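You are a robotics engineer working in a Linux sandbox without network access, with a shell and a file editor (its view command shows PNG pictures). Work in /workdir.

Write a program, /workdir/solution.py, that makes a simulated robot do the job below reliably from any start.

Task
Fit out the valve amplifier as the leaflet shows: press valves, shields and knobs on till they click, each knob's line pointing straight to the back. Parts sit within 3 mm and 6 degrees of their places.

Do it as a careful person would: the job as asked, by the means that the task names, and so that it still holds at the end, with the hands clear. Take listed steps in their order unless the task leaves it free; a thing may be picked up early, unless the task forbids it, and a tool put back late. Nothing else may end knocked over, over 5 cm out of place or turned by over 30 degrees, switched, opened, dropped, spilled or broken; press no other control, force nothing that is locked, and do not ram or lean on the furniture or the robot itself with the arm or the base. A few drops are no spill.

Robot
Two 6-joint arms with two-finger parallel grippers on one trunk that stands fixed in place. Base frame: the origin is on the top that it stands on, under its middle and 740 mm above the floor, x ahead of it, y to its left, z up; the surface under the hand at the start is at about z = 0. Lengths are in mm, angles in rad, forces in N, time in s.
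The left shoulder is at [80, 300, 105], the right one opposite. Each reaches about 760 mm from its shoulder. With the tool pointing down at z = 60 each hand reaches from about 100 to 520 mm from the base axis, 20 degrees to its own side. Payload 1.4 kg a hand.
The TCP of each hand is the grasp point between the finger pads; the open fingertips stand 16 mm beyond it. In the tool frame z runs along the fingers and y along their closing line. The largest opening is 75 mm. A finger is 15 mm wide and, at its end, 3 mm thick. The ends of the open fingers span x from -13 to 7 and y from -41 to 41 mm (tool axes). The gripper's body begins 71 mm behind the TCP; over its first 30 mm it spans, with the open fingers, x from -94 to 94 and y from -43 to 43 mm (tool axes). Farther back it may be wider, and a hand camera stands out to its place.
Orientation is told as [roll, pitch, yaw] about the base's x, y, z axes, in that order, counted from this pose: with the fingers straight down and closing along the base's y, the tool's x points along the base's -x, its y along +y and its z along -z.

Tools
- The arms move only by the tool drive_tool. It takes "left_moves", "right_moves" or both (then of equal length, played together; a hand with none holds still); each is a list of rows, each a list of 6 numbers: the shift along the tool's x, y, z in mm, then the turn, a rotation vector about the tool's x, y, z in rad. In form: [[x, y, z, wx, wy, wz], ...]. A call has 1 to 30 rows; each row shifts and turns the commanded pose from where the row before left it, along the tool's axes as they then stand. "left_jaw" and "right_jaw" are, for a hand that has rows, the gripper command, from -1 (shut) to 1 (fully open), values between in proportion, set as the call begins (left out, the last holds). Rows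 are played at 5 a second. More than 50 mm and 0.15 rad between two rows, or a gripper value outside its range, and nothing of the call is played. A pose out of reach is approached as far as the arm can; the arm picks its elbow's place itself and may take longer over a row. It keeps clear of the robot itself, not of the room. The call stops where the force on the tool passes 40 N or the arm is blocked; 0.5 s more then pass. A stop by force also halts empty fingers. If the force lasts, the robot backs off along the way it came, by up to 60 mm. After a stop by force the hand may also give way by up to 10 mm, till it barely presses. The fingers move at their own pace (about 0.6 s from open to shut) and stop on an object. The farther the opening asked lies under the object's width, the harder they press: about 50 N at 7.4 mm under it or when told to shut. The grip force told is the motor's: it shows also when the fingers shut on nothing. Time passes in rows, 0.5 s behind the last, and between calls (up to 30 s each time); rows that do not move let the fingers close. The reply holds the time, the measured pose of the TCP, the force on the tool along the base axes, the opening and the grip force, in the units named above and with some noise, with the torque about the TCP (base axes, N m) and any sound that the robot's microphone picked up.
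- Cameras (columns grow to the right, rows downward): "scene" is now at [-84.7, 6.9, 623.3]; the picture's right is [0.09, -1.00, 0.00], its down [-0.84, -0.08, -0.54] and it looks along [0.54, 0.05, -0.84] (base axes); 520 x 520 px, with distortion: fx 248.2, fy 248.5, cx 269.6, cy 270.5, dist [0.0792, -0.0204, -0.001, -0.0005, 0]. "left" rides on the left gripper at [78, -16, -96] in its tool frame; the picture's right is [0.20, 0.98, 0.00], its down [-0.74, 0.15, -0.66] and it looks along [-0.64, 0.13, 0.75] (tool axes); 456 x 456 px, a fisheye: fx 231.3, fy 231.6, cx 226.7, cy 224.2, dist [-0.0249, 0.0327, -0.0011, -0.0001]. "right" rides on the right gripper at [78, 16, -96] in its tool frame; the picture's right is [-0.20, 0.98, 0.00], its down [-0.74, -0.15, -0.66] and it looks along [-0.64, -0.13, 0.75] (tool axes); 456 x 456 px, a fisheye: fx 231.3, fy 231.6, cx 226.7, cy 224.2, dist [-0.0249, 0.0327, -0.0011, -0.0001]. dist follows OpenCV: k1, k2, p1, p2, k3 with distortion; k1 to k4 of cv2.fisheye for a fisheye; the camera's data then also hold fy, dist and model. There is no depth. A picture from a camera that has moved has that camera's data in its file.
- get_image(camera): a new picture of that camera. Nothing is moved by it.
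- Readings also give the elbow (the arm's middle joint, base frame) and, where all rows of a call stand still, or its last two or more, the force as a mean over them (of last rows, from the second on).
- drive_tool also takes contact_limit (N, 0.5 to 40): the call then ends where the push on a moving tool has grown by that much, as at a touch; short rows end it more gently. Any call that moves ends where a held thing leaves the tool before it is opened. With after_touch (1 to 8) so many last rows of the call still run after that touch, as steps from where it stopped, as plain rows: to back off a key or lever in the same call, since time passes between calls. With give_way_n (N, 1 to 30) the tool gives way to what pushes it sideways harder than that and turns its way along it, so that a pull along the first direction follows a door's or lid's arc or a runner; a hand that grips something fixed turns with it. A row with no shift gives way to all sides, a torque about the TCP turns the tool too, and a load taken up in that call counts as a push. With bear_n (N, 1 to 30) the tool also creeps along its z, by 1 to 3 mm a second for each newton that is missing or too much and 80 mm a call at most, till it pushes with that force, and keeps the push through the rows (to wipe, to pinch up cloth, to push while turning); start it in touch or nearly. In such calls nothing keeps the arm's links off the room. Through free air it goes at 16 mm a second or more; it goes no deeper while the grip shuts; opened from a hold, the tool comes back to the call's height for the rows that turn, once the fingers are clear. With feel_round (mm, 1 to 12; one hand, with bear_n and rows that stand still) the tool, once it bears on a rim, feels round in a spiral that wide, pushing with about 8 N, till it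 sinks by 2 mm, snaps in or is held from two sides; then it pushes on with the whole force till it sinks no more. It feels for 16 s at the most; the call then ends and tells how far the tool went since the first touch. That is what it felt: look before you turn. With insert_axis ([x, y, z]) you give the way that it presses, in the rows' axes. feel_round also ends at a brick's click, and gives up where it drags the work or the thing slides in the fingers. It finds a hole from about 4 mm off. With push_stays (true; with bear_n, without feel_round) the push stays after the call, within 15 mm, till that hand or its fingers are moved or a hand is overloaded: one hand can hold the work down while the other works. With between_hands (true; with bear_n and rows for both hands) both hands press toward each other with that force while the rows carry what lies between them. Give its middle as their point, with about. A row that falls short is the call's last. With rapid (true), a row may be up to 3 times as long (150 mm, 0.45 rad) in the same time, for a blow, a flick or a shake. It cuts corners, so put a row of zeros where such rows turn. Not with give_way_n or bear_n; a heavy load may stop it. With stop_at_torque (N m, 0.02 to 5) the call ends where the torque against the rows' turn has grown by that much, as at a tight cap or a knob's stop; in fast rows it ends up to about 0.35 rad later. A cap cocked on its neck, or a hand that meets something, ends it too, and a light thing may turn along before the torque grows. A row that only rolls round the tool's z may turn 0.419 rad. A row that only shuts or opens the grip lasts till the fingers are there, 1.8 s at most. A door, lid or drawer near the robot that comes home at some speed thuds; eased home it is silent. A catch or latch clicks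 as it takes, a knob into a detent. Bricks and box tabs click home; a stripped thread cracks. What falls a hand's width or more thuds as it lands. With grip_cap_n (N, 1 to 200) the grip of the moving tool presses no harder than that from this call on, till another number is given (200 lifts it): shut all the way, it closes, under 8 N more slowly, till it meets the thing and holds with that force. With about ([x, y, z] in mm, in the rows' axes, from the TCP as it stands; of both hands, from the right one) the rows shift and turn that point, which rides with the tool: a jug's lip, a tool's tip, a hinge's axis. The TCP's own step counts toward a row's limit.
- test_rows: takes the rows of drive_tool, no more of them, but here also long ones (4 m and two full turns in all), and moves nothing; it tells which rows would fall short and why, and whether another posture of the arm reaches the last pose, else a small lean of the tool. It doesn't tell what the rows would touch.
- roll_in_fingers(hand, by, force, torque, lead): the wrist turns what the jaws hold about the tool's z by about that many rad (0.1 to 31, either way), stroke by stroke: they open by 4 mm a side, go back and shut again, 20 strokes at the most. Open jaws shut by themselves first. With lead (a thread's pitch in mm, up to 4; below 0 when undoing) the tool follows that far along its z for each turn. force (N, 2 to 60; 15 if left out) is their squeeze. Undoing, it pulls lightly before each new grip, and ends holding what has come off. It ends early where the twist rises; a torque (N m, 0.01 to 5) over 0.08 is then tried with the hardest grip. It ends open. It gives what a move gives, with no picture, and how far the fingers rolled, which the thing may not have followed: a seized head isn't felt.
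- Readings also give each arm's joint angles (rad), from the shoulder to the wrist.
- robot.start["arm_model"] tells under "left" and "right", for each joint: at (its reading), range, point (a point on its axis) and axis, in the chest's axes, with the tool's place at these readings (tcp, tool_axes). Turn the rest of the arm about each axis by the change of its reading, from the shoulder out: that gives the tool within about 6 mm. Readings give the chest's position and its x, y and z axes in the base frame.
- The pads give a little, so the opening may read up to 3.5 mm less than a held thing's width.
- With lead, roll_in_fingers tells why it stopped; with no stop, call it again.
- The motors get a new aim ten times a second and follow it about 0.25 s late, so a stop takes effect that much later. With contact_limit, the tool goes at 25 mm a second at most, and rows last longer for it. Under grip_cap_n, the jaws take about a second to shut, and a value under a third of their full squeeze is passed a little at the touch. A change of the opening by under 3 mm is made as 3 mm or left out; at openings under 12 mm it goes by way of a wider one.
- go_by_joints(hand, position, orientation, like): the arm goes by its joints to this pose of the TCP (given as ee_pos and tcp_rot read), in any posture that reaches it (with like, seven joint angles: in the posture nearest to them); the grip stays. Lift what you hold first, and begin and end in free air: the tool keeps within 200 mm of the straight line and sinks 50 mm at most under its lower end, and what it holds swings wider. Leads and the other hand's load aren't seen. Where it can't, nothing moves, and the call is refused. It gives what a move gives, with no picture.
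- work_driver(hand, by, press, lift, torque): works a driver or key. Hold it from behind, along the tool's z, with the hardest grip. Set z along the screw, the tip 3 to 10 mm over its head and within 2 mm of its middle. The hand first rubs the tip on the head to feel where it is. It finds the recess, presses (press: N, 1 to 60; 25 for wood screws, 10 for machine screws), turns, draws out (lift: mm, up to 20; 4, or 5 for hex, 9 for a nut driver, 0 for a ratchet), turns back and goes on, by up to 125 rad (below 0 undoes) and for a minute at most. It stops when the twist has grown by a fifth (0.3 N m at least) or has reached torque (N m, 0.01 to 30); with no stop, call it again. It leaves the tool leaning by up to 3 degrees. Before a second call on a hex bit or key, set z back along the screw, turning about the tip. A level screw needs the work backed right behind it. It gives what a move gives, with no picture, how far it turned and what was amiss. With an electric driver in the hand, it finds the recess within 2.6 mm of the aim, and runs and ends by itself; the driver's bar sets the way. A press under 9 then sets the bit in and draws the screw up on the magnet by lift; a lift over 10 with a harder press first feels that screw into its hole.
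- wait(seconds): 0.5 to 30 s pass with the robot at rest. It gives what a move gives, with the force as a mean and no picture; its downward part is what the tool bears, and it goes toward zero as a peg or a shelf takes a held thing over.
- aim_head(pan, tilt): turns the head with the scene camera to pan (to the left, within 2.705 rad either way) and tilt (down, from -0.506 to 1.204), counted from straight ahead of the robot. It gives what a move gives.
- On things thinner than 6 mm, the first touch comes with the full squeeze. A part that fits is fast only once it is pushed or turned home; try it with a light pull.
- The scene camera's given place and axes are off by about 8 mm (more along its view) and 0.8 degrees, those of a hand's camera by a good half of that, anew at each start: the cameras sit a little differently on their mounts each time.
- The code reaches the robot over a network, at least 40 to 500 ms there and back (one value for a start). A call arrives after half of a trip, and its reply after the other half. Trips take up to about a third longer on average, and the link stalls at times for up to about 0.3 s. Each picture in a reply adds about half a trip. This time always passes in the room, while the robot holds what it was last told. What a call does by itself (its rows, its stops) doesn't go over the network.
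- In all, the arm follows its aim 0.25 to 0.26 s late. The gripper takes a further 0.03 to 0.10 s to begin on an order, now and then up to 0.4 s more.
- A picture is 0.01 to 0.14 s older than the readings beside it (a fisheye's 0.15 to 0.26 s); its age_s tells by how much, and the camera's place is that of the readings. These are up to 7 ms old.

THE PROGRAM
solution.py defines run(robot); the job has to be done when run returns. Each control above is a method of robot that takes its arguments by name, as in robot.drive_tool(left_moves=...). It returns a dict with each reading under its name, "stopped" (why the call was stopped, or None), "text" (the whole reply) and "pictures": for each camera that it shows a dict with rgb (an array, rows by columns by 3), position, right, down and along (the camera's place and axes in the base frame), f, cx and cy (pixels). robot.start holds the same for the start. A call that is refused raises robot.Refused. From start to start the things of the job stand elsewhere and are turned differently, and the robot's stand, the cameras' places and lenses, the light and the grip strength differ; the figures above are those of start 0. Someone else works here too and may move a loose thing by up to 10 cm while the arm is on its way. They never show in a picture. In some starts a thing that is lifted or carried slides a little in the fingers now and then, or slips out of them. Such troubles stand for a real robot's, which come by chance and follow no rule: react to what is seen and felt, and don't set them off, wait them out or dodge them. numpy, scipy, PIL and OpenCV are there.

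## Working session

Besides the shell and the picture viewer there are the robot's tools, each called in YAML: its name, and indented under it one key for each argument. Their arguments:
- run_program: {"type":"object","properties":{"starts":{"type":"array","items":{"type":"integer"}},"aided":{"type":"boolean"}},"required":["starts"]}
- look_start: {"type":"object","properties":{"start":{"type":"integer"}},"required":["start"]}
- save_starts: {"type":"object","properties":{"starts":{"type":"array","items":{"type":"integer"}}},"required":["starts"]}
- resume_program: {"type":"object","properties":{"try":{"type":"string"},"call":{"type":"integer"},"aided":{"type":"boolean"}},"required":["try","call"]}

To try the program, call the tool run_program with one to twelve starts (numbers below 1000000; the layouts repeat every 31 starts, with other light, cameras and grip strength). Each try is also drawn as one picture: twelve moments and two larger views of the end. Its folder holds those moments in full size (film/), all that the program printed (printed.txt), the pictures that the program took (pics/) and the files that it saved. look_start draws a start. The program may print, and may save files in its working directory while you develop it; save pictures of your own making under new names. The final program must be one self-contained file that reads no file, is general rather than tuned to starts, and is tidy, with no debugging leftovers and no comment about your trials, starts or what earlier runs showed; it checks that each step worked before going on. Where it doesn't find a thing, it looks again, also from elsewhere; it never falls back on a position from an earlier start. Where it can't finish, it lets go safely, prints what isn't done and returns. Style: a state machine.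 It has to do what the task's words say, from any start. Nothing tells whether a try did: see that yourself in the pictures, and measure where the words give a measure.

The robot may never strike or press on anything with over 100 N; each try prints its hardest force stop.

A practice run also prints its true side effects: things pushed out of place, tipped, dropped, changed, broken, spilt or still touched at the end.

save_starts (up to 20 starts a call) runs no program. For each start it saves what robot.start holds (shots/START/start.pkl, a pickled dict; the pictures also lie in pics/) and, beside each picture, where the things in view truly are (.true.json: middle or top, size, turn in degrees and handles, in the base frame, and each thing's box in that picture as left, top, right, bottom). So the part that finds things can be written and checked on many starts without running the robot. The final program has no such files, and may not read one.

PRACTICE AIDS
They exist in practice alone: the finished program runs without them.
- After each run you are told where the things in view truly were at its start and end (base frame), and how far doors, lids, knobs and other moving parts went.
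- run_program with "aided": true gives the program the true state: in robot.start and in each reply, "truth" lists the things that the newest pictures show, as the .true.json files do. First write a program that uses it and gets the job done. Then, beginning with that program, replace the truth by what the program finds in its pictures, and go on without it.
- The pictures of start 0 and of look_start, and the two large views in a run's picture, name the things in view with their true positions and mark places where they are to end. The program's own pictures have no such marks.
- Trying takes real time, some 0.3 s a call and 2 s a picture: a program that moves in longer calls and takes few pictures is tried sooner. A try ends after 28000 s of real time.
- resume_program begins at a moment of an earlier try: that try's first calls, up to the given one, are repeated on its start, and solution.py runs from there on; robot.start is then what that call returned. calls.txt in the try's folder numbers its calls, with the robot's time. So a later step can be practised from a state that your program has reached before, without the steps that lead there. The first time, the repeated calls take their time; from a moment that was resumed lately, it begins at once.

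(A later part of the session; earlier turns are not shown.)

run_program:
  starts: [241,242,243,244,245,246,247,248,250,251,257,258]
  aided: false

```text
start 241: the program ran to its end; ended at 1976 s after 1063 calls; force stops 0; side effects: none; picture: runs/037_start241/film.png
truly, at the start (base frame, mm): small preamp valve middle [257.0, 345.0, 39.0], turned -90.0 degrees; small preamp valve middle [257.0, 283.0, 39.0], turned -90.0 degrees; valve shield middle [352.0, -165.0, 23.0], turned 130.0 degrees; valve shield middle [349.0, -270.0, 23.0], turned 121.0 degrees; valve shield middle [334.0, -329.0, 23.0], turned 148.0 degrees; power valve middle [327.0, 345.0, 53.0], turned -90.0 degrees; power valve middle [327.0, 283.0, 53.0], turned -90.0 degrees; rectifier valve middle [327.0, 407.0, 55.0], turned -90.0 degrees; control knob middle [255.0, -176.0, 18.0], turned -90.0 degrees; control knob middle [265.0, -253.0, 18.0], turned -37.0 degrees; control knob middle [208.0, -266.0, 18.0], turned 16.0 degrees; control knob middle [267.0, -319.0, 18.0], turned 111.0 degrees; red patch plug middle [444.0, -365.0, 7.0], turned -90.0 degrees; valve board middle [285.0, 345.0, 11.0], turned -90.0 degrees; red patch plug middle [444.0, -405.0, 7.0], turned -90.0 degrees; red patch lead middle [329.0, -385.0, 3.0]
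truly, at the end (base frame, mm): small preamp valve middle [285.0, 105.0, 84.0], turned 158.0 degrees; small preamp valve middle [285.0, -5.0, 84.0], turned -102.0 degrees; small preamp valve middle [285.0, 50.0, 84.0], turned 115.0 degrees; valve shield middle [285.0, 50.0, 87.0], turned -87.0 degrees; valve shield middle [285.0, -5.0, 87.0], turned -172.0 degrees; valve shield middle [285.0, 105.0, 87.0], turned -156.0 degrees; power valve middle [341.0, -5.0, 98.0], turned 133.0 degrees; power valve middle [341.0, 51.0, 98.0], turned 166.0 degrees; rectifier valve middle [341.0, 105.0, 100.0], turned 121.0 degrees; control knob middle [225.0, 85.0, 66.0], turned -90.0 degrees; control knob middle [225.0, 155.0, 66.0], turned -91.0 degrees; control knob middle [225.0, 15.0, 66.0], turned -91.0 degrees; control knob middle [225.0, -55.0, 66.0], turned -90.0 degrees; blue patch lead middle [329.0, -455.0, 3.0]; valve board middle [285.0, 346.0, 11.0], turned -90.0 degrees; red patch lead middle [329.0, -385.0, 3.0]
Setback in pick: the right hand does not get to its place
All valves, shields and knobs are fitted.

start 242: the program ran to its end; ended at 1869 s after 948 calls; force stops 0; side effects: none; picture: runs/037_start242/film.png
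truly, at the start (base frame, mm): small preamp valve middle [257.0, 345.0, 39.0], turned -90.0 degrees; small preamp valve middle [257.0, 283.0, 39.0], turned -90.0 degrees; valve shield middle [320.0, -256.0, 23.0], turned 65.0 degrees; valve shield middle [176.0, -344.0, 14.0], turned -167.0 degrees; valve shield middle [324.0, -169.0, 23.0], turned -82.0 degrees; power valve middle [327.0, 345.0, 53.0], turned -90.0 degrees; power valve middle [327.0, 283.0, 53.0], turned -90.0 degrees; rectifier valve middle [327.0, 407.0, 55.0], turned -90.0 degrees; control knob middle [255.0, -176.0, 18.0], turned -90.0 degrees; control knob middle [255.0, -222.0, 18.0], turned -90.0 degrees; control knob middle [173.0, -269.0, 9.0], turned 170.0 degrees; control knob middle [285.0, -312.0, 18.0], turned -170.0 degrees; red patch plug middle [444.0, -365.0, 7.0], turned -90.0 degrees; valve board middle [285.0, 345.0, 11.0], turned -90.0 degrees; red patch plug middle [444.0, -405.0, 7.0], turned -90.0 degrees; red patch lead middle [329.0, -385.0, 3.0]
truly, at the end (base frame, mm): valve shield middle [285.0, 105.0, 87.0], turned -172.0 degrees; valve shield middle [285.0, 50.0, 87.0], turned -97.0 degrees; valve shield middle [285.0, -5.0, 87.0], turned -87.0 degrees; power valve middle [341.0, -5.0, 98.0], turned 138.0 degrees; power valve middle [341.0, 50.0, 98.0], turned 166.0 degrees; rectifier valve middle [341.0, 105.0, 100.0], turned 117.0 degrees; control knob middle [225.0, 85.0, 66.0], turned -92.0 degrees; control knob middle [225.0, 155.0, 66.0], turned -90.0 degrees; control knob middle [225.0, 15.0, 66.0], turned -90.0 degrees; control knob middle [225.0, -55.0, 66.0], turned -89.0 degrees; blue patch lead middle [329.0, -455.0, 3.0]; red patch lead middle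 [329.0, -385.0, 3.0]; valve board middle [285.0, 345.0, 11.0], turned -90.0 degrees; blue patch plug middle [444.0, -475.0, 7.0], turned -90.0 degrees; blue patch plug middle [444.0, -435.0, 7.0], turned -90.0 degrees; red patch plug middle [444.0, -405.0, 7.0], turned -90.0 degrees
All valves, shields and knobs are fitted.

start 243: the program ran to its end; ended at 1978 s after 1092 calls; force stops 0; side effects: none; picture: runs/037_start243/film.png
truly, at the start (base frame, mm): small preamp valve middle [130.0, 284.0, 10.0], turned 153.0 degrees; small preamp valve middle [207.0, 195.0, 39.0], turned -90.0 degrees; small preamp valve middle [207.0, 133.0, 39.0], turned -90.0 degrees; valve shield middle [252.0, -306.0, 23.0], turned 5.0 degrees; valve shield middle [431.0, -337.0, 14.0], turned -3.0 degrees; valve shield middle [251.0, -476.0, 23.0], turned 18.0 degrees; power valve middle [277.0, 195.0, 53.0], turned -90.0 degrees; power valve middle [277.0, 133.0, 53.0], turned -90.0 degrees; rectifier valve middle [277.0, 257.0, 55.0], turned -90.0 degrees; control knob middle [205.0, -326.0, 18.0], turned -90.0 degrees; control knob middle [166.0, -472.0, 18.0], turned -161.0 degrees; control knob middle [218.0, -381.0, 18.0], turned -20.0 degrees; control knob middle [118.0, -468.0, 9.0], turned -10.0 degrees; amplifier leaflet middle [542.0, -185.0, 133.0], turned -90.0 degrees; valve board middle [235.0, 195.0, 11.0], turned -90.0 degrees; knob board middle [235.0, -395.0, 5.0], turned -90.0 degrees
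truly, at the end (base frame, mm): valve shield middle [235.0, -155.0, 87.0], turned 105.0 degrees; valve shield middle [235.0, -45.0, 87.0], turned 99.0 degrees; valve shield middle [235.0, -100.0, 87.0], turned -155.0 degrees; power valve middle [291.0, -155.0, 98.0], turned -43.0 degrees; power valve middle [291.0, -100.0, 98.0], turned -167.0 degrees; rectifier valve middle [291.0, -45.0, 100.0], turned 111.0 degrees; control knob middle [175.0, -65.0, 66.0], turned -89.0 degrees; control knob middle [175.0, -135.0, 66.0], turned -91.0 degrees; control knob middle [175.0, 5.0, 66.0], turned -90.0 degrees; control knob middle [175.0, -205.0, 66.0], turned -91.0 degrees; red patch lead middle [279.0, -535.0, 3.0]; knob board middle [235.0, -392.0, 5.0], turned -90.0 degrees; blue patch lead middle [279.0, -605.0, 3.0]; red patch plug middle [394.0, -515.0, 7.0], turned -90.0 degrees; red patch plug middle [394.0, -555.0, 7.0], turned -90.0 degrees; blue patch plug middle [394.0, -585.0, 7.0], turned -90.0 degrees
All valves, shields and knobs are fitted.

start 244: the program ran to its end; ended at 2009 s after 1076 calls; force stops 0; side effects: none; picture: runs/037_start244/film.png
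truly, at the start (base frame, mm): small preamp valve middle [252.0, 311.0, 39.0], turned -90.0 degrees; small preamp valve middle [252.0, 249.0, 39.0], turned -90.0 degrees; small preamp valve middle [252.0, 187.0, 39.0], turned -90.0 degrees; valve shield middle [345.0, -291.0, 23.0], turned 96.0 degrees; valve shield middle [327.0, -345.0, 40.0], turned -90.0 degrees; valve shield middle [307.0, -428.0, 23.0], turned -168.0 degrees; power valve middle [322.0, 249.0, 53.0], turned -90.0 degrees; power valve middle [322.0, 187.0, 53.0], turned -90.0 degrees; rectifier valve middle [322.0, 311.0, 55.0], turned -90.0 degrees; control knob middle [255.0, -276.0, 18.0], turned -90.0 degrees; control knob middle [255.0, -322.0, 18.0], turned -90.0 degrees; control knob middle [255.0, -368.0, 18.0], turned -90.0 degrees; valve board middle [280.0, 249.0, 11.0], turned -90.0 degrees; knob board middle [285.0, -345.0, 5.0], turned -90.0 degrees; red patch plug middle [444.0, -465.0, 7.0], turned -90.0 degrees; red patch lead middle [329.0, -485.0, 3.0]
truly, at the end (base frame, mm): valve shield middle [285.0, -105.0, 87.0], turned -66.0 degrees; valve shield middle [285.0, 5.0, 87.0], turned -101.0 degrees; valve shield middle [285.0, -50.0, 87.0], turned -136.0 degrees; power valve middle [341.0, -49.0, 98.0], turned -172.0 degrees; power valve middle [341.0, -105.0, 98.0], turned -171.0 degrees; rectifier valve middle [341.0, 5.0, 100.0], turned 127.0 degrees; control knob middle [225.0, -85.0, 66.0], turned -90.0 degrees; control knob middle [225.0, -15.0, 66.0], turned -89.0 degrees; control knob middle [225.0, 55.0, 66.0], turned -89.0 degrees; control knob middle [225.0, -155.0, 66.0], turned -90.0 degrees; red patch lead middle [329.0, -485.0, 3.0]; blue patch lead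 middle [329.0, -555.0, 3.0]; knob board middle [285.0, -345.0, 5.0], turned -90.0 degrees; red patch plug middle [444.0, -505.0, 7.0], turned -90.0 degrees; blue patch plug middle [444.0, -535.0, 7.0], turned -90.0 degrees; red patch plug middle [444.0, -465.0, 7.0], turned -90.0 degrees
All valves, shields and knobs are fitted.

start 245: the program ran to its end; ended at 2119 s after 1003 calls; force stops 0; side effects: none; picture: runs/037_start245/film.png
truly, at the start (base frame, mm): small preamp valve middle [250.0, 403.0, 39.0], turned -91.0 degrees; small preamp valve middle [248.0, 341.0, 39.0], turned -91.0 degrees; small preamp valve middle [247.0, 279.0, 39.0], turned -91.0 degrees; valve shield middle [327.0, -183.0, 40.0], turned -90.0 degrees; valve shield middle [350.0, -252.0, 23.0], turned -34.0 degrees; valve shield middle [450.0, -304.0, 14.0], turned -171.0 degrees; power valve middle [318.0, 339.0, 53.0], turned -91.0 degrees; power valve middle [317.0, 277.0, 53.0], turned -91.0 degrees; rectifier valve middle [320.0, 401.0, 55.0], turned -91.0 degrees; control knob middle [255.0, -176.0, 18.0], turned -90.0 degrees; control knob middle [255.0, -222.0, 18.0], turned -90.0 degrees; control knob middle [195.0, -325.0, 14.0], turned -92.0 degrees; control knob middle [255.0, -314.0, 18.0], turned -90.0 degrees; red patch plug middle [444.0, -365.0, 7.0], turned -90.0 degrees; red patch plug middle [444.0, -405.0, 7.0], turned -90.0 degrees; red patch lead middle [329.0, -385.0, 3.0]
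truly, at the end (base frame, mm): valve shield middle [285.0, 105.0, 87.0], turned -65.0 degrees; valve shield middle [285.0, 50.0, 87.0], turned 169.0 degrees; valve shield middle [285.0, -5.0, 87.0], turned -106.0 degrees; power valve middle [341.0, 50.0, 98.0], turned 165.0 degrees; power valve middle [341.0, -5.0, 98.0], turned 99.0 degrees; rectifier valve middle [341.0, 105.0, 100.0], turned 106.0 degrees; control knob middle [225.0, 155.0, 66.0], turned -89.0 degrees; control knob middle [225.0, 85.0, 66.0], turned -90.0 degrees; control knob middle [225.0, -55.0, 66.0], turned -88.0 degrees; control knob middle [225.0, 15.0, 66.0], turned -90.0 degrees; blue patch lead middle [329.0, -455.0, 3.0]; valve board middle [276.0, 340.0, 11.0], turned -91.0 degrees; red patch lead middle [329.0, -385.0, 3.0]; blue patch plug middle [444.0, -475.0, 7.0], turned -90.0 degrees; blue patch plug middle [444.0, -435.0, 7.0], turned -90.0 degrees; red patch plug middle [444.0, -405.0, 7.0], turned -90.0 degrees
All valves, shields and knobs are fitted.

start 246: the program ran to its end; ended at 2260 s after 992 calls; force stops 0; side effects: none; picture: runs/037_start246/film.png
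truly, at the start (base frame, mm): small preamp valve middle [257.0, 307.0, 39.0], turned -90.0 degrees; small preamp valve middle [257.0, 245.0, 39.0], turned -90.0 degrees; small preamp valve middle [155.0, 247.0, 10.0], turned -126.0 degrees; valve shield middle [340.0, -298.0, 23.0], turned 113.0 degrees; valve shield middle [379.0, -395.0, 20.0], turned -2.0 degrees; valve shield middle [327.0, -407.0, 40.0], turned -90.0 degrees; power valve middle [327.0, 245.0, 53.0], turned -90.0 degrees; power valve middle [327.0, 183.0, 53.0], turned -90.0 degrees; rectifier valve middle [327.0, 307.0, 55.0], turned -90.0 degrees; control knob middle [255.0, -276.0, 18.0], turned -90.0 degrees; control knob middle [278.0, -410.0, 18.0], turned 69.0 degrees; control knob middle [160.0, -373.0, 9.0], turned -33.0 degrees; control knob middle [188.0, -424.0, 9.0], turned -48.0 degrees; valve board middle [285.0, 245.0, 11.0], turned -90.0 degrees; blue patch lead middle [329.0, -555.0, 3.0]; red patch lead middle [329.0, -485.0, 3.0]
truly, at the end (base frame, mm): small preamp valve middle [285.0, -50.0, 84.0], turned -118.0 degrees; small preamp valve middle [285.0, -105.0, 84.0], turned -128.0 degrees; small preamp valve middle [286.0, 5.0, 85.0], turned 66.0 degrees; valve shield middle [285.0, -50.0, 87.0], turned 141.0 degrees; valve shield middle [285.0, -105.0, 87.0], turned 139.0 degrees; valve shield middle [285.0, 5.0, 87.0], turned -96.0 degrees; power valve middle [341.0, -50.0, 98.0], turned -170.0 degrees; power valve middle [341.0, -105.0, 98.0], turned -176.0 degrees; rectifier valve middle [341.0, 5.0, 100.0], turned 118.0 degrees; control knob middle [225.0, -155.0, 66.0], turned -90.0 degrees; control knob middle [225.0, -85.0, 66.0], turned -91.0 degrees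; control knob middle [225.0, -15.0, 66.0], turned -90.0 degrees; control knob middle [225.0, 55.0, 66.0], turned -90.0 degrees; red patch lead middle [329.0, -485.0, 3.0]; blue patch lead middle [329.0, -555.0, 3.0]; knob board middle [285.0, -345.0, 5.0], turned -90.0 degrees
All valves, shields and knobs are fitted.

start 247: the program ran to its end; ended at 2280 s after 1205 calls; force stops 1, the hardest at 40 N; side effects: none; picture: runs/037_start247/film.png
truly, at the start (base frame, mm): small preamp valve middle [259.0, 313.0, 39.0], turned -95.0 degrees; small preamp valve middle [247.0, 190.0, 39.0], turned -95.0 degrees; valve shield middle [299.0, -272.0, 23.0], turned 156.0 degrees; valve shield middle [365.0, -304.0, 23.0], turned -125.0 degrees; valve shield middle [343.0, -389.0, 23.0], turned 56.0 degrees; power valve middle [322.0, 245.0, 53.0], turned -95.0 degrees; power valve middle [316.0, 183.0, 53.0], turned -95.0 degrees; rectifier valve middle [328.0, 307.0, 55.0], turned -95.0 degrees; control knob middle [255.0, -276.0, 18.0], turned -90.0 degrees; control knob middle [255.0, -322.0, 18.0], turned -90.0 degrees; control knob middle [244.0, -410.0, 18.0], turned -83.0 degrees; valve board middle [281.0, 249.0, 11.0], turned -95.0 degrees; knob board middle [285.0, -345.0, 5.0], turned -90.0 degrees; red patch plug middle [444.0, -465.0, 7.0], turned -90.0 degrees; red patch lead middle [329.0, -485.0, 3.0]; red patch plug middle [444.0, -505.0, 7.0], turned -90.0 degrees
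truly, at the end (base frame, mm): small preamp valve middle [285.0, 5.0, 85.0], turned 152.0 degrees; valve shield middle [285.0, -50.0, 87.0], turned -178.0 degrees; valve shield middle [285.0, 5.0, 87.0], turned -138.0 degrees; valve shield middle [285.0, -105.0, 87.0], turned -175.0 degrees; power valve middle [341.0, -105.0, 98.0], turned 151.0 degrees; power valve middle [341.0, -50.0, 98.0], turned -169.0 degrees; rectifier valve middle [341.0, 5.0, 100.0], turned 134.0 degrees; control knob middle [225.0, -85.0, 66.0], turned -91.0 degrees; control knob middle [225.0, -15.0, 66.0], turned -89.0 degrees; control knob middle [225.0, -155.0, 66.0], turned -90.0 degrees; control knob middle [225.0, 55.0, 66.0], turned -90.0 degrees; red patch lead middle [329.0, -485.0, 3.0]; blue patch lead middle [329.0, -555.0, 3.0]; knob board middle [285.0, -345.0, 5.0], turned -90.0 degrees; red patch plug middle [444.0, -505.0, 7.0], turned -90.0 degrees; red patch plug middle [444.0, -465.0, 7.0], turned -90.0 degrees
A knob's line does not point to the back.
All valves, shields and knobs are fitted.

start 248: the program ran to its end; ended at 1777 s after 1010 calls; force stops 0; side effects: none; picture: runs/037_start248/film.png
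truly, at the start (base frame, mm): small preamp valve middle [259.0, 407.0, 39.0], turned -89.0 degrees; small preamp valve middle [260.0, 345.0, 39.0], turned -89.0 degrees; small preamp valve middle [262.0, 283.0, 39.0], turned -89.0 degrees; valve shield middle [358.0, -158.0, 23.0], turned 143.0 degrees; valve shield middle [325.0, -257.0, 23.0], turned -138.0 degrees; valve shield middle [325.0, -337.0, 23.0], turned -178.0 degrees; power valve middle [330.0, 346.0, 53.0], turned -89.0 degrees; power valve middle [331.0, 284.0, 53.0], turned -89.0 degrees; rectifier valve middle [329.0, 408.0, 55.0], turned -89.0 degrees; control knob middle [255.0, -176.0, 18.0], turned -90.0 degrees; control knob middle [255.0, -222.0, 18.0], turned -90.0 degrees; control knob middle [181.0, -280.0, 12.0], turned -76.0 degrees; control knob middle [255.0, -314.0, 18.0], turned -90.0 degrees; red patch plug middle [444.0, -365.0, 7.0], turned -90.0 degrees; valve board middle [288.0, 346.0, 11.0], turned -89.0 degrees; red patch plug middle [444.0, -405.0, 7.0], turned -90.0 degrees
truly, at the end (base frame, mm): valve shield middle [285.0, 50.0, 87.0], turned 124.0 degrees; valve shield middle [285.0, 105.0, 87.0], turned -169.0 degrees; valve shield middle [285.0, -5.0, 87.0], turned -95.0 degrees; power valve middle [341.0, 50.0, 98.0], turned -168.0 degrees; power valve middle [341.0, -5.0, 98.0], turned -91.0 degrees; rectifier valve middle [341.0, 106.0, 100.0], turned 150.0 degrees; control knob middle [225.0, 155.0, 66.0], turned -89.0 degrees; control knob middle [225.0, 85.0, 66.0], turned -90.0 degrees; control knob middle [225.0, -55.0, 66.0], turned -90.0 degrees; control knob middle [225.0, 15.0, 66.0], turned -92.0 degrees; blue patch lead middle [329.0, -455.0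, 3.0]; red patch lead middle [329.0, -385.0, 3.0]; valve board middle [289.0, 346.0, 11.0], turned -89.0 degrees; blue patch plug middle [444.0, -475.0, 7.0], turned -90.0 degrees; blue patch plug middle [444.0, -435.0, 7.0], turned -90.0 degrees; red patch plug middle [444.0, -405.0, 7.0], turned -90.0 degrees
All valves, shields and knobs are fitted.

start 250: the program ran to its end; ended at 2277 s after 1122 calls; force stops 1, the hardest at 40 N; side effects: none; picture: runs/037_start250/film.png
truly, at the start (base frame, mm): small preamp valve middle [173.0, 257.0, 19.0], turned 44.0 degrees; small preamp valve middle [211.0, 194.0, 39.0], turned -90.0 degrees; small preamp valve middle [211.0, 132.0, 39.0], turned -90.0 degrees; valve shield middle [294.0, -288.0, 14.0], turned 84.0 degrees; valve shield middle [317.0, -406.0, 23.0], turned 108.0 degrees; valve shield middle [286.0, -467.0, 23.0], turned -126.0 degrees; power valve middle [281.0, 193.0, 53.0], turned -90.0 degrees; power valve middle [281.0, 131.0, 53.0], turned -90.0 degrees; rectifier valve middle [281.0, 255.0, 55.0], turned -90.0 degrees; control knob middle [206.0, -463.0, 18.0], turned 5.0 degrees; control knob middle [264.0, -362.0, 18.0], turned -152.0 degrees; control knob middle [206.0, -417.0, 18.0], turned -93.0 degrees; control knob middle [119.0, -450.0, 9.0], turned -162.0 degrees; valve board middle [239.0, 193.0, 11.0], turned -90.0 degrees; knob board middle [237.0, -395.0, 5.0], turned -93.0 degrees; amplifier leaflet middle [545.0, -100.0, 133.0], turned -90.0 degrees
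truly, at the end (base frame, mm): valve shield middle [235.0, -155.0, 87.0], turned -110.0 degrees; valve shield middle [235.0, -45.0, 87.0], turned -108.0 degrees; valve shield middle [235.0, -100.0, 87.0], turned 176.0 degrees; power valve middle [291.0, -100.0, 98.0], turned -167.0 degrees; power valve middle [291.0, -155.0, 98.0], turned -66.0 degrees; rectifier valve middle [291.0, -45.0, 100.0], turned 129.0 degrees; control knob middle [175.0, -135.0, 66.0], turned -91.0 degrees; control knob middle [175.0, -205.0, 66.0], turned -90.0 degrees; control knob middle [175.0, -65.0, 66.0], turned -90.0 degrees; control knob middle [175.0, 5.0, 66.0], turned -89.0 degrees; red patch lead middle [279.0, -535.0, 3.0]; knob board middle [237.0, -395.0, 5.0], turned -92.0 degrees; blue patch lead middle [279.0, -605.0, 3.0]; red patch plug middle [394.0, -515.0, 7.0], turned -90.0 degrees; red patch plug middle [394.0, -555.0, 7.0], turned -90.0 degrees; blue patch plug middle [394.0, -585.0, 7.0], turned -90.0 degrees
Setback in make_plan: no grasp reaches the shield
All valves, shields and knobs are fitted.

start 251: the program ran to its end; ended at 2103 s after 1044 calls; force stops 0; side effects: none; picture: runs/037_start251/film.png
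truly, at the start (base frame, mm): small preamp valve middle [142.0, 427.0, 10.0], turned 1.0 degrees; small preamp valve middle [257.0, 345.0, 39.0], turned -90.0 degrees; small preamp valve middle [257.0, 283.0, 39.0], turned -90.0 degrees; valve shield middle [354.0, -155.0, 23.0], turned -126.0 degrees; valve shield middle [358.0, -239.0, 23.0], turned 111.0 degrees; valve shield middle [369.0, -328.0, 22.0], turned -50.0 degrees; power valve middle [327.0, 345.0, 53.0], turned -90.0 degrees; power valve middle [327.0, 283.0, 53.0], turned -90.0 degrees; rectifier valve middle [327.0, 407.0, 55.0], turned -90.0 degrees; control knob middle [240.0, -218.0, 18.0], turned 153.0 degrees; control knob middle [308.0, -253.0, 18.0], turned 154.0 degrees; control knob middle [255.0, -268.0, 18.0], turned -90.0 degrees; control knob middle [255.0, -314.0, 18.0], turned -90.0 degrees; red patch plug middle [444.0, -365.0, 7.0], turned -90.0 degrees; valve board middle [285.0, 345.0, 11.0], turned -90.0 degrees; red patch plug middle [444.0, -405.0, 7.0], turned -90.0 degrees
truly, at the end (base frame, mm): valve shield middle [285.0, 105.0, 87.0], turned -160.0 degrees; valve shield middle [285.0, 50.0, 87.0], turned -50.0 degrees; valve shield middle [285.0, -5.0, 87.0], turned 158.0 degrees; power valve middle [341.0, -5.0, 98.0], turned 160.0 degrees; power valve middle [341.0, 50.0, 98.0], turned 170.0 degrees; rectifier valve middle [341.0, 105.0, 100.0], turned 124.0 degrees; control knob middle [225.0, 15.0, 66.0], turned -90.0 degrees; control knob middle [225.0, 155.0, 66.0], turned -90.0 degrees; control knob middle [225.0, 85.0, 66.0], turned -91.0 degrees; control knob middle [225.0, -55.0, 66.0], turned -89.0 degrees; blue patch lead middle [329.0, -455.0,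 3.0]; valve board middle [285.0, 345.0, 11.0], turned -90.0 degrees; red patch lead middle [329.0, -385.0, 3.0]; blue patch plug middle [444.0, -475.0, 7.0], turned -90.0 degrees; blue patch plug middle [444.0, -435.0, 7.0], turned -90.0 degrees; red patch plug middle [444.0, -405.0, 7.0], turned -90.0 degrees
All valves, shields and knobs are fitted.

start 257: the program ran to its end; ended at 2664 s after 1274 calls; force stops 0; side effects: none; picture: runs/037_start257/film.png
truly, at the start (base frame, mm): small preamp valve middle [143.0, 251.0, 16.0], turned -140.0 degrees; small preamp valve middle [207.0, 195.0, 39.0], turned -90.0 degrees; small preamp valve middle [207.0, 133.0, 39.0], turned -90.0 degrees; valve shield middle [260.0, -319.0, 23.0], turned -30.0 degrees; valve shield middle [323.0, -402.0, 21.0], turned 1.0 degrees; valve shield middle [287.0, -471.0, 23.0], turned 32.0 degrees; power valve middle [277.0, 195.0, 53.0], turned -90.0 degrees; power valve middle [277.0, 133.0, 53.0], turned -90.0 degrees; rectifier valve middle [277.0, 257.0, 55.0], turned -90.0 degrees; control knob middle [199.0, -329.0, 18.0], turned -88.0 degrees; control knob middle [221.0, -460.0, 18.0], turned -62.0 degrees; control knob middle [90.0, -468.0, 9.0], turned -135.0 degrees; valve board middle [235.0, 195.0, 11.0], turned -90.0 degrees; knob board middle [232.0, -396.0, 5.0], turned -88.0 degrees; amplifier leaflet middle [545.0, -100.0, 133.0], turned -90.0 degrees; red patch plug middle [394.0, -515.0, 7.0], turned -90.0 degrees
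truly, at the end (base frame, mm): valve shield middle [235.0, -155.0, 87.0], turned 165.0 degrees; valve shield middle [235.0, -100.0, 87.0], turned -162.0 degrees; valve shield middle [235.0, -45.0, 87.0], turned -85.0 degrees; power valve middle [291.0, -156.0, 98.0], turned -157.0 degrees; power valve middle [291.0, -100.0, 98.0], turned -172.0 degrees; rectifier valve middle [291.0, -44.0, 100.0], turned 109.0 degrees; control knob middle [175.0, 5.0, 66.0], turned -92.0 degrees; control knob middle [175.0, -65.0, 66.0], turned -90.0 degrees; control knob middle [175.0, -205.0, 66.0], turned -90.0 degrees; control knob middle [175.0, -135.0, 66.0], turned -91.0 degrees; red patch lead middle [279.0, -535.0, 3.0]; knob board middle [232.0, -395.0, 5.0], turned -88.0 degrees; blue patch lead middle [279.0, -605.0, 3.0]; red patch plug middle [394.0, -515.0, 7.0], turned -90.0 degrees; red patch plug middle [394.0, -555.0, 7.0], turned -90.0 degrees; blue patch plug middle [394.0, -585.0, 7.0], turned -90.0 degrees
A knob's line does not point to the back.
All valves, shields and knobs are fitted.

start 258: the program ran to its end; ended at 2292 s after 1296 calls; force stops 1, the hardest at 40 N; side effects: none; picture: runs/037_start258/film.png
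truly, at the start (base frame, mm): small preamp valve middle [257.0, 307.0, 39.0], turned -90.0 degrees; small preamp valve middle [257.0, 245.0, 39.0], turned -90.0 degrees; small preamp valve middle [131.0, 302.0, 10.0], turned -169.0 degrees; valve shield middle [335.0, -278.0, 23.0], turned -84.0 degrees; valve shield middle [327.0, -345.0, 40.0], turned -90.0 degrees; valve shield middle [374.0, -398.0, 21.0], turned -58.0 degrees; power valve middle [327.0, 245.0, 53.0], turned -90.0 degrees; power valve middle [199.0, 257.0, 22.0], turned -173.0 degrees; rectifier valve middle [327.0, 307.0, 55.0], turned -90.0 degrees; control knob middle [255.0, -276.0, 18.0], turned -90.0 degrees; control knob middle [280.0, -322.0, 18.0], turned -61.0 degrees; control knob middle [255.0, -368.0, 18.0], turned -90.0 degrees; valve board middle [285.0, 245.0, 11.0], turned -90.0 degrees; knob board middle [285.0, -345.0, 5.0], turned -90.0 degrees; red patch plug middle [444.0, -465.0, 7.0], turned -90.0 degrees; red patch lead middle [329.0, -485.0, 3.0]
truly, at the end (base frame, mm): valve shield middle [285.0, -105.0, 87.0], turned -65.0 degrees; valve shield middle [285.0, 5.0, 87.0], turned -97.0 degrees; valve shield middle [285.0, -50.0, 87.0], turned 170.0 degrees; power valve middle [342.0, -106.0, 98.0], turned -154.0 degrees; power valve middle [341.0, -50.0, 98.0], turned 62.0 degrees; rectifier valve middle [341.0, 6.0, 100.0], turned 134.0 degrees; control knob middle [225.0, -15.0, 66.0], turned -92.0 degrees; control knob middle [225.0, -85.0, 66.0], turned -91.0 degrees; control knob middle [225.0, 55.0, 66.0], turned -90.0 degrees; control knob middle [225.0, -155.0, 66.0], turned -90.0 degrees; red patch lead middle [329.0, -485.0, 3.0]; blue patch lead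 middle [329.0, -555.0, 3.0]; knob board middle [285.0, -345.0, 5.0], turned -90.0 degrees; red patch plug middle [444.0, -505.0, 7.0], turned -90.0 degrees; blue patch plug middle [444.0, -535.0, 7.0], turned -90.0 degrees; red patch plug middle [444.0, -465.0, 7.0], turned -90.0 degrees
All valves, shields and knobs are fitted.
```

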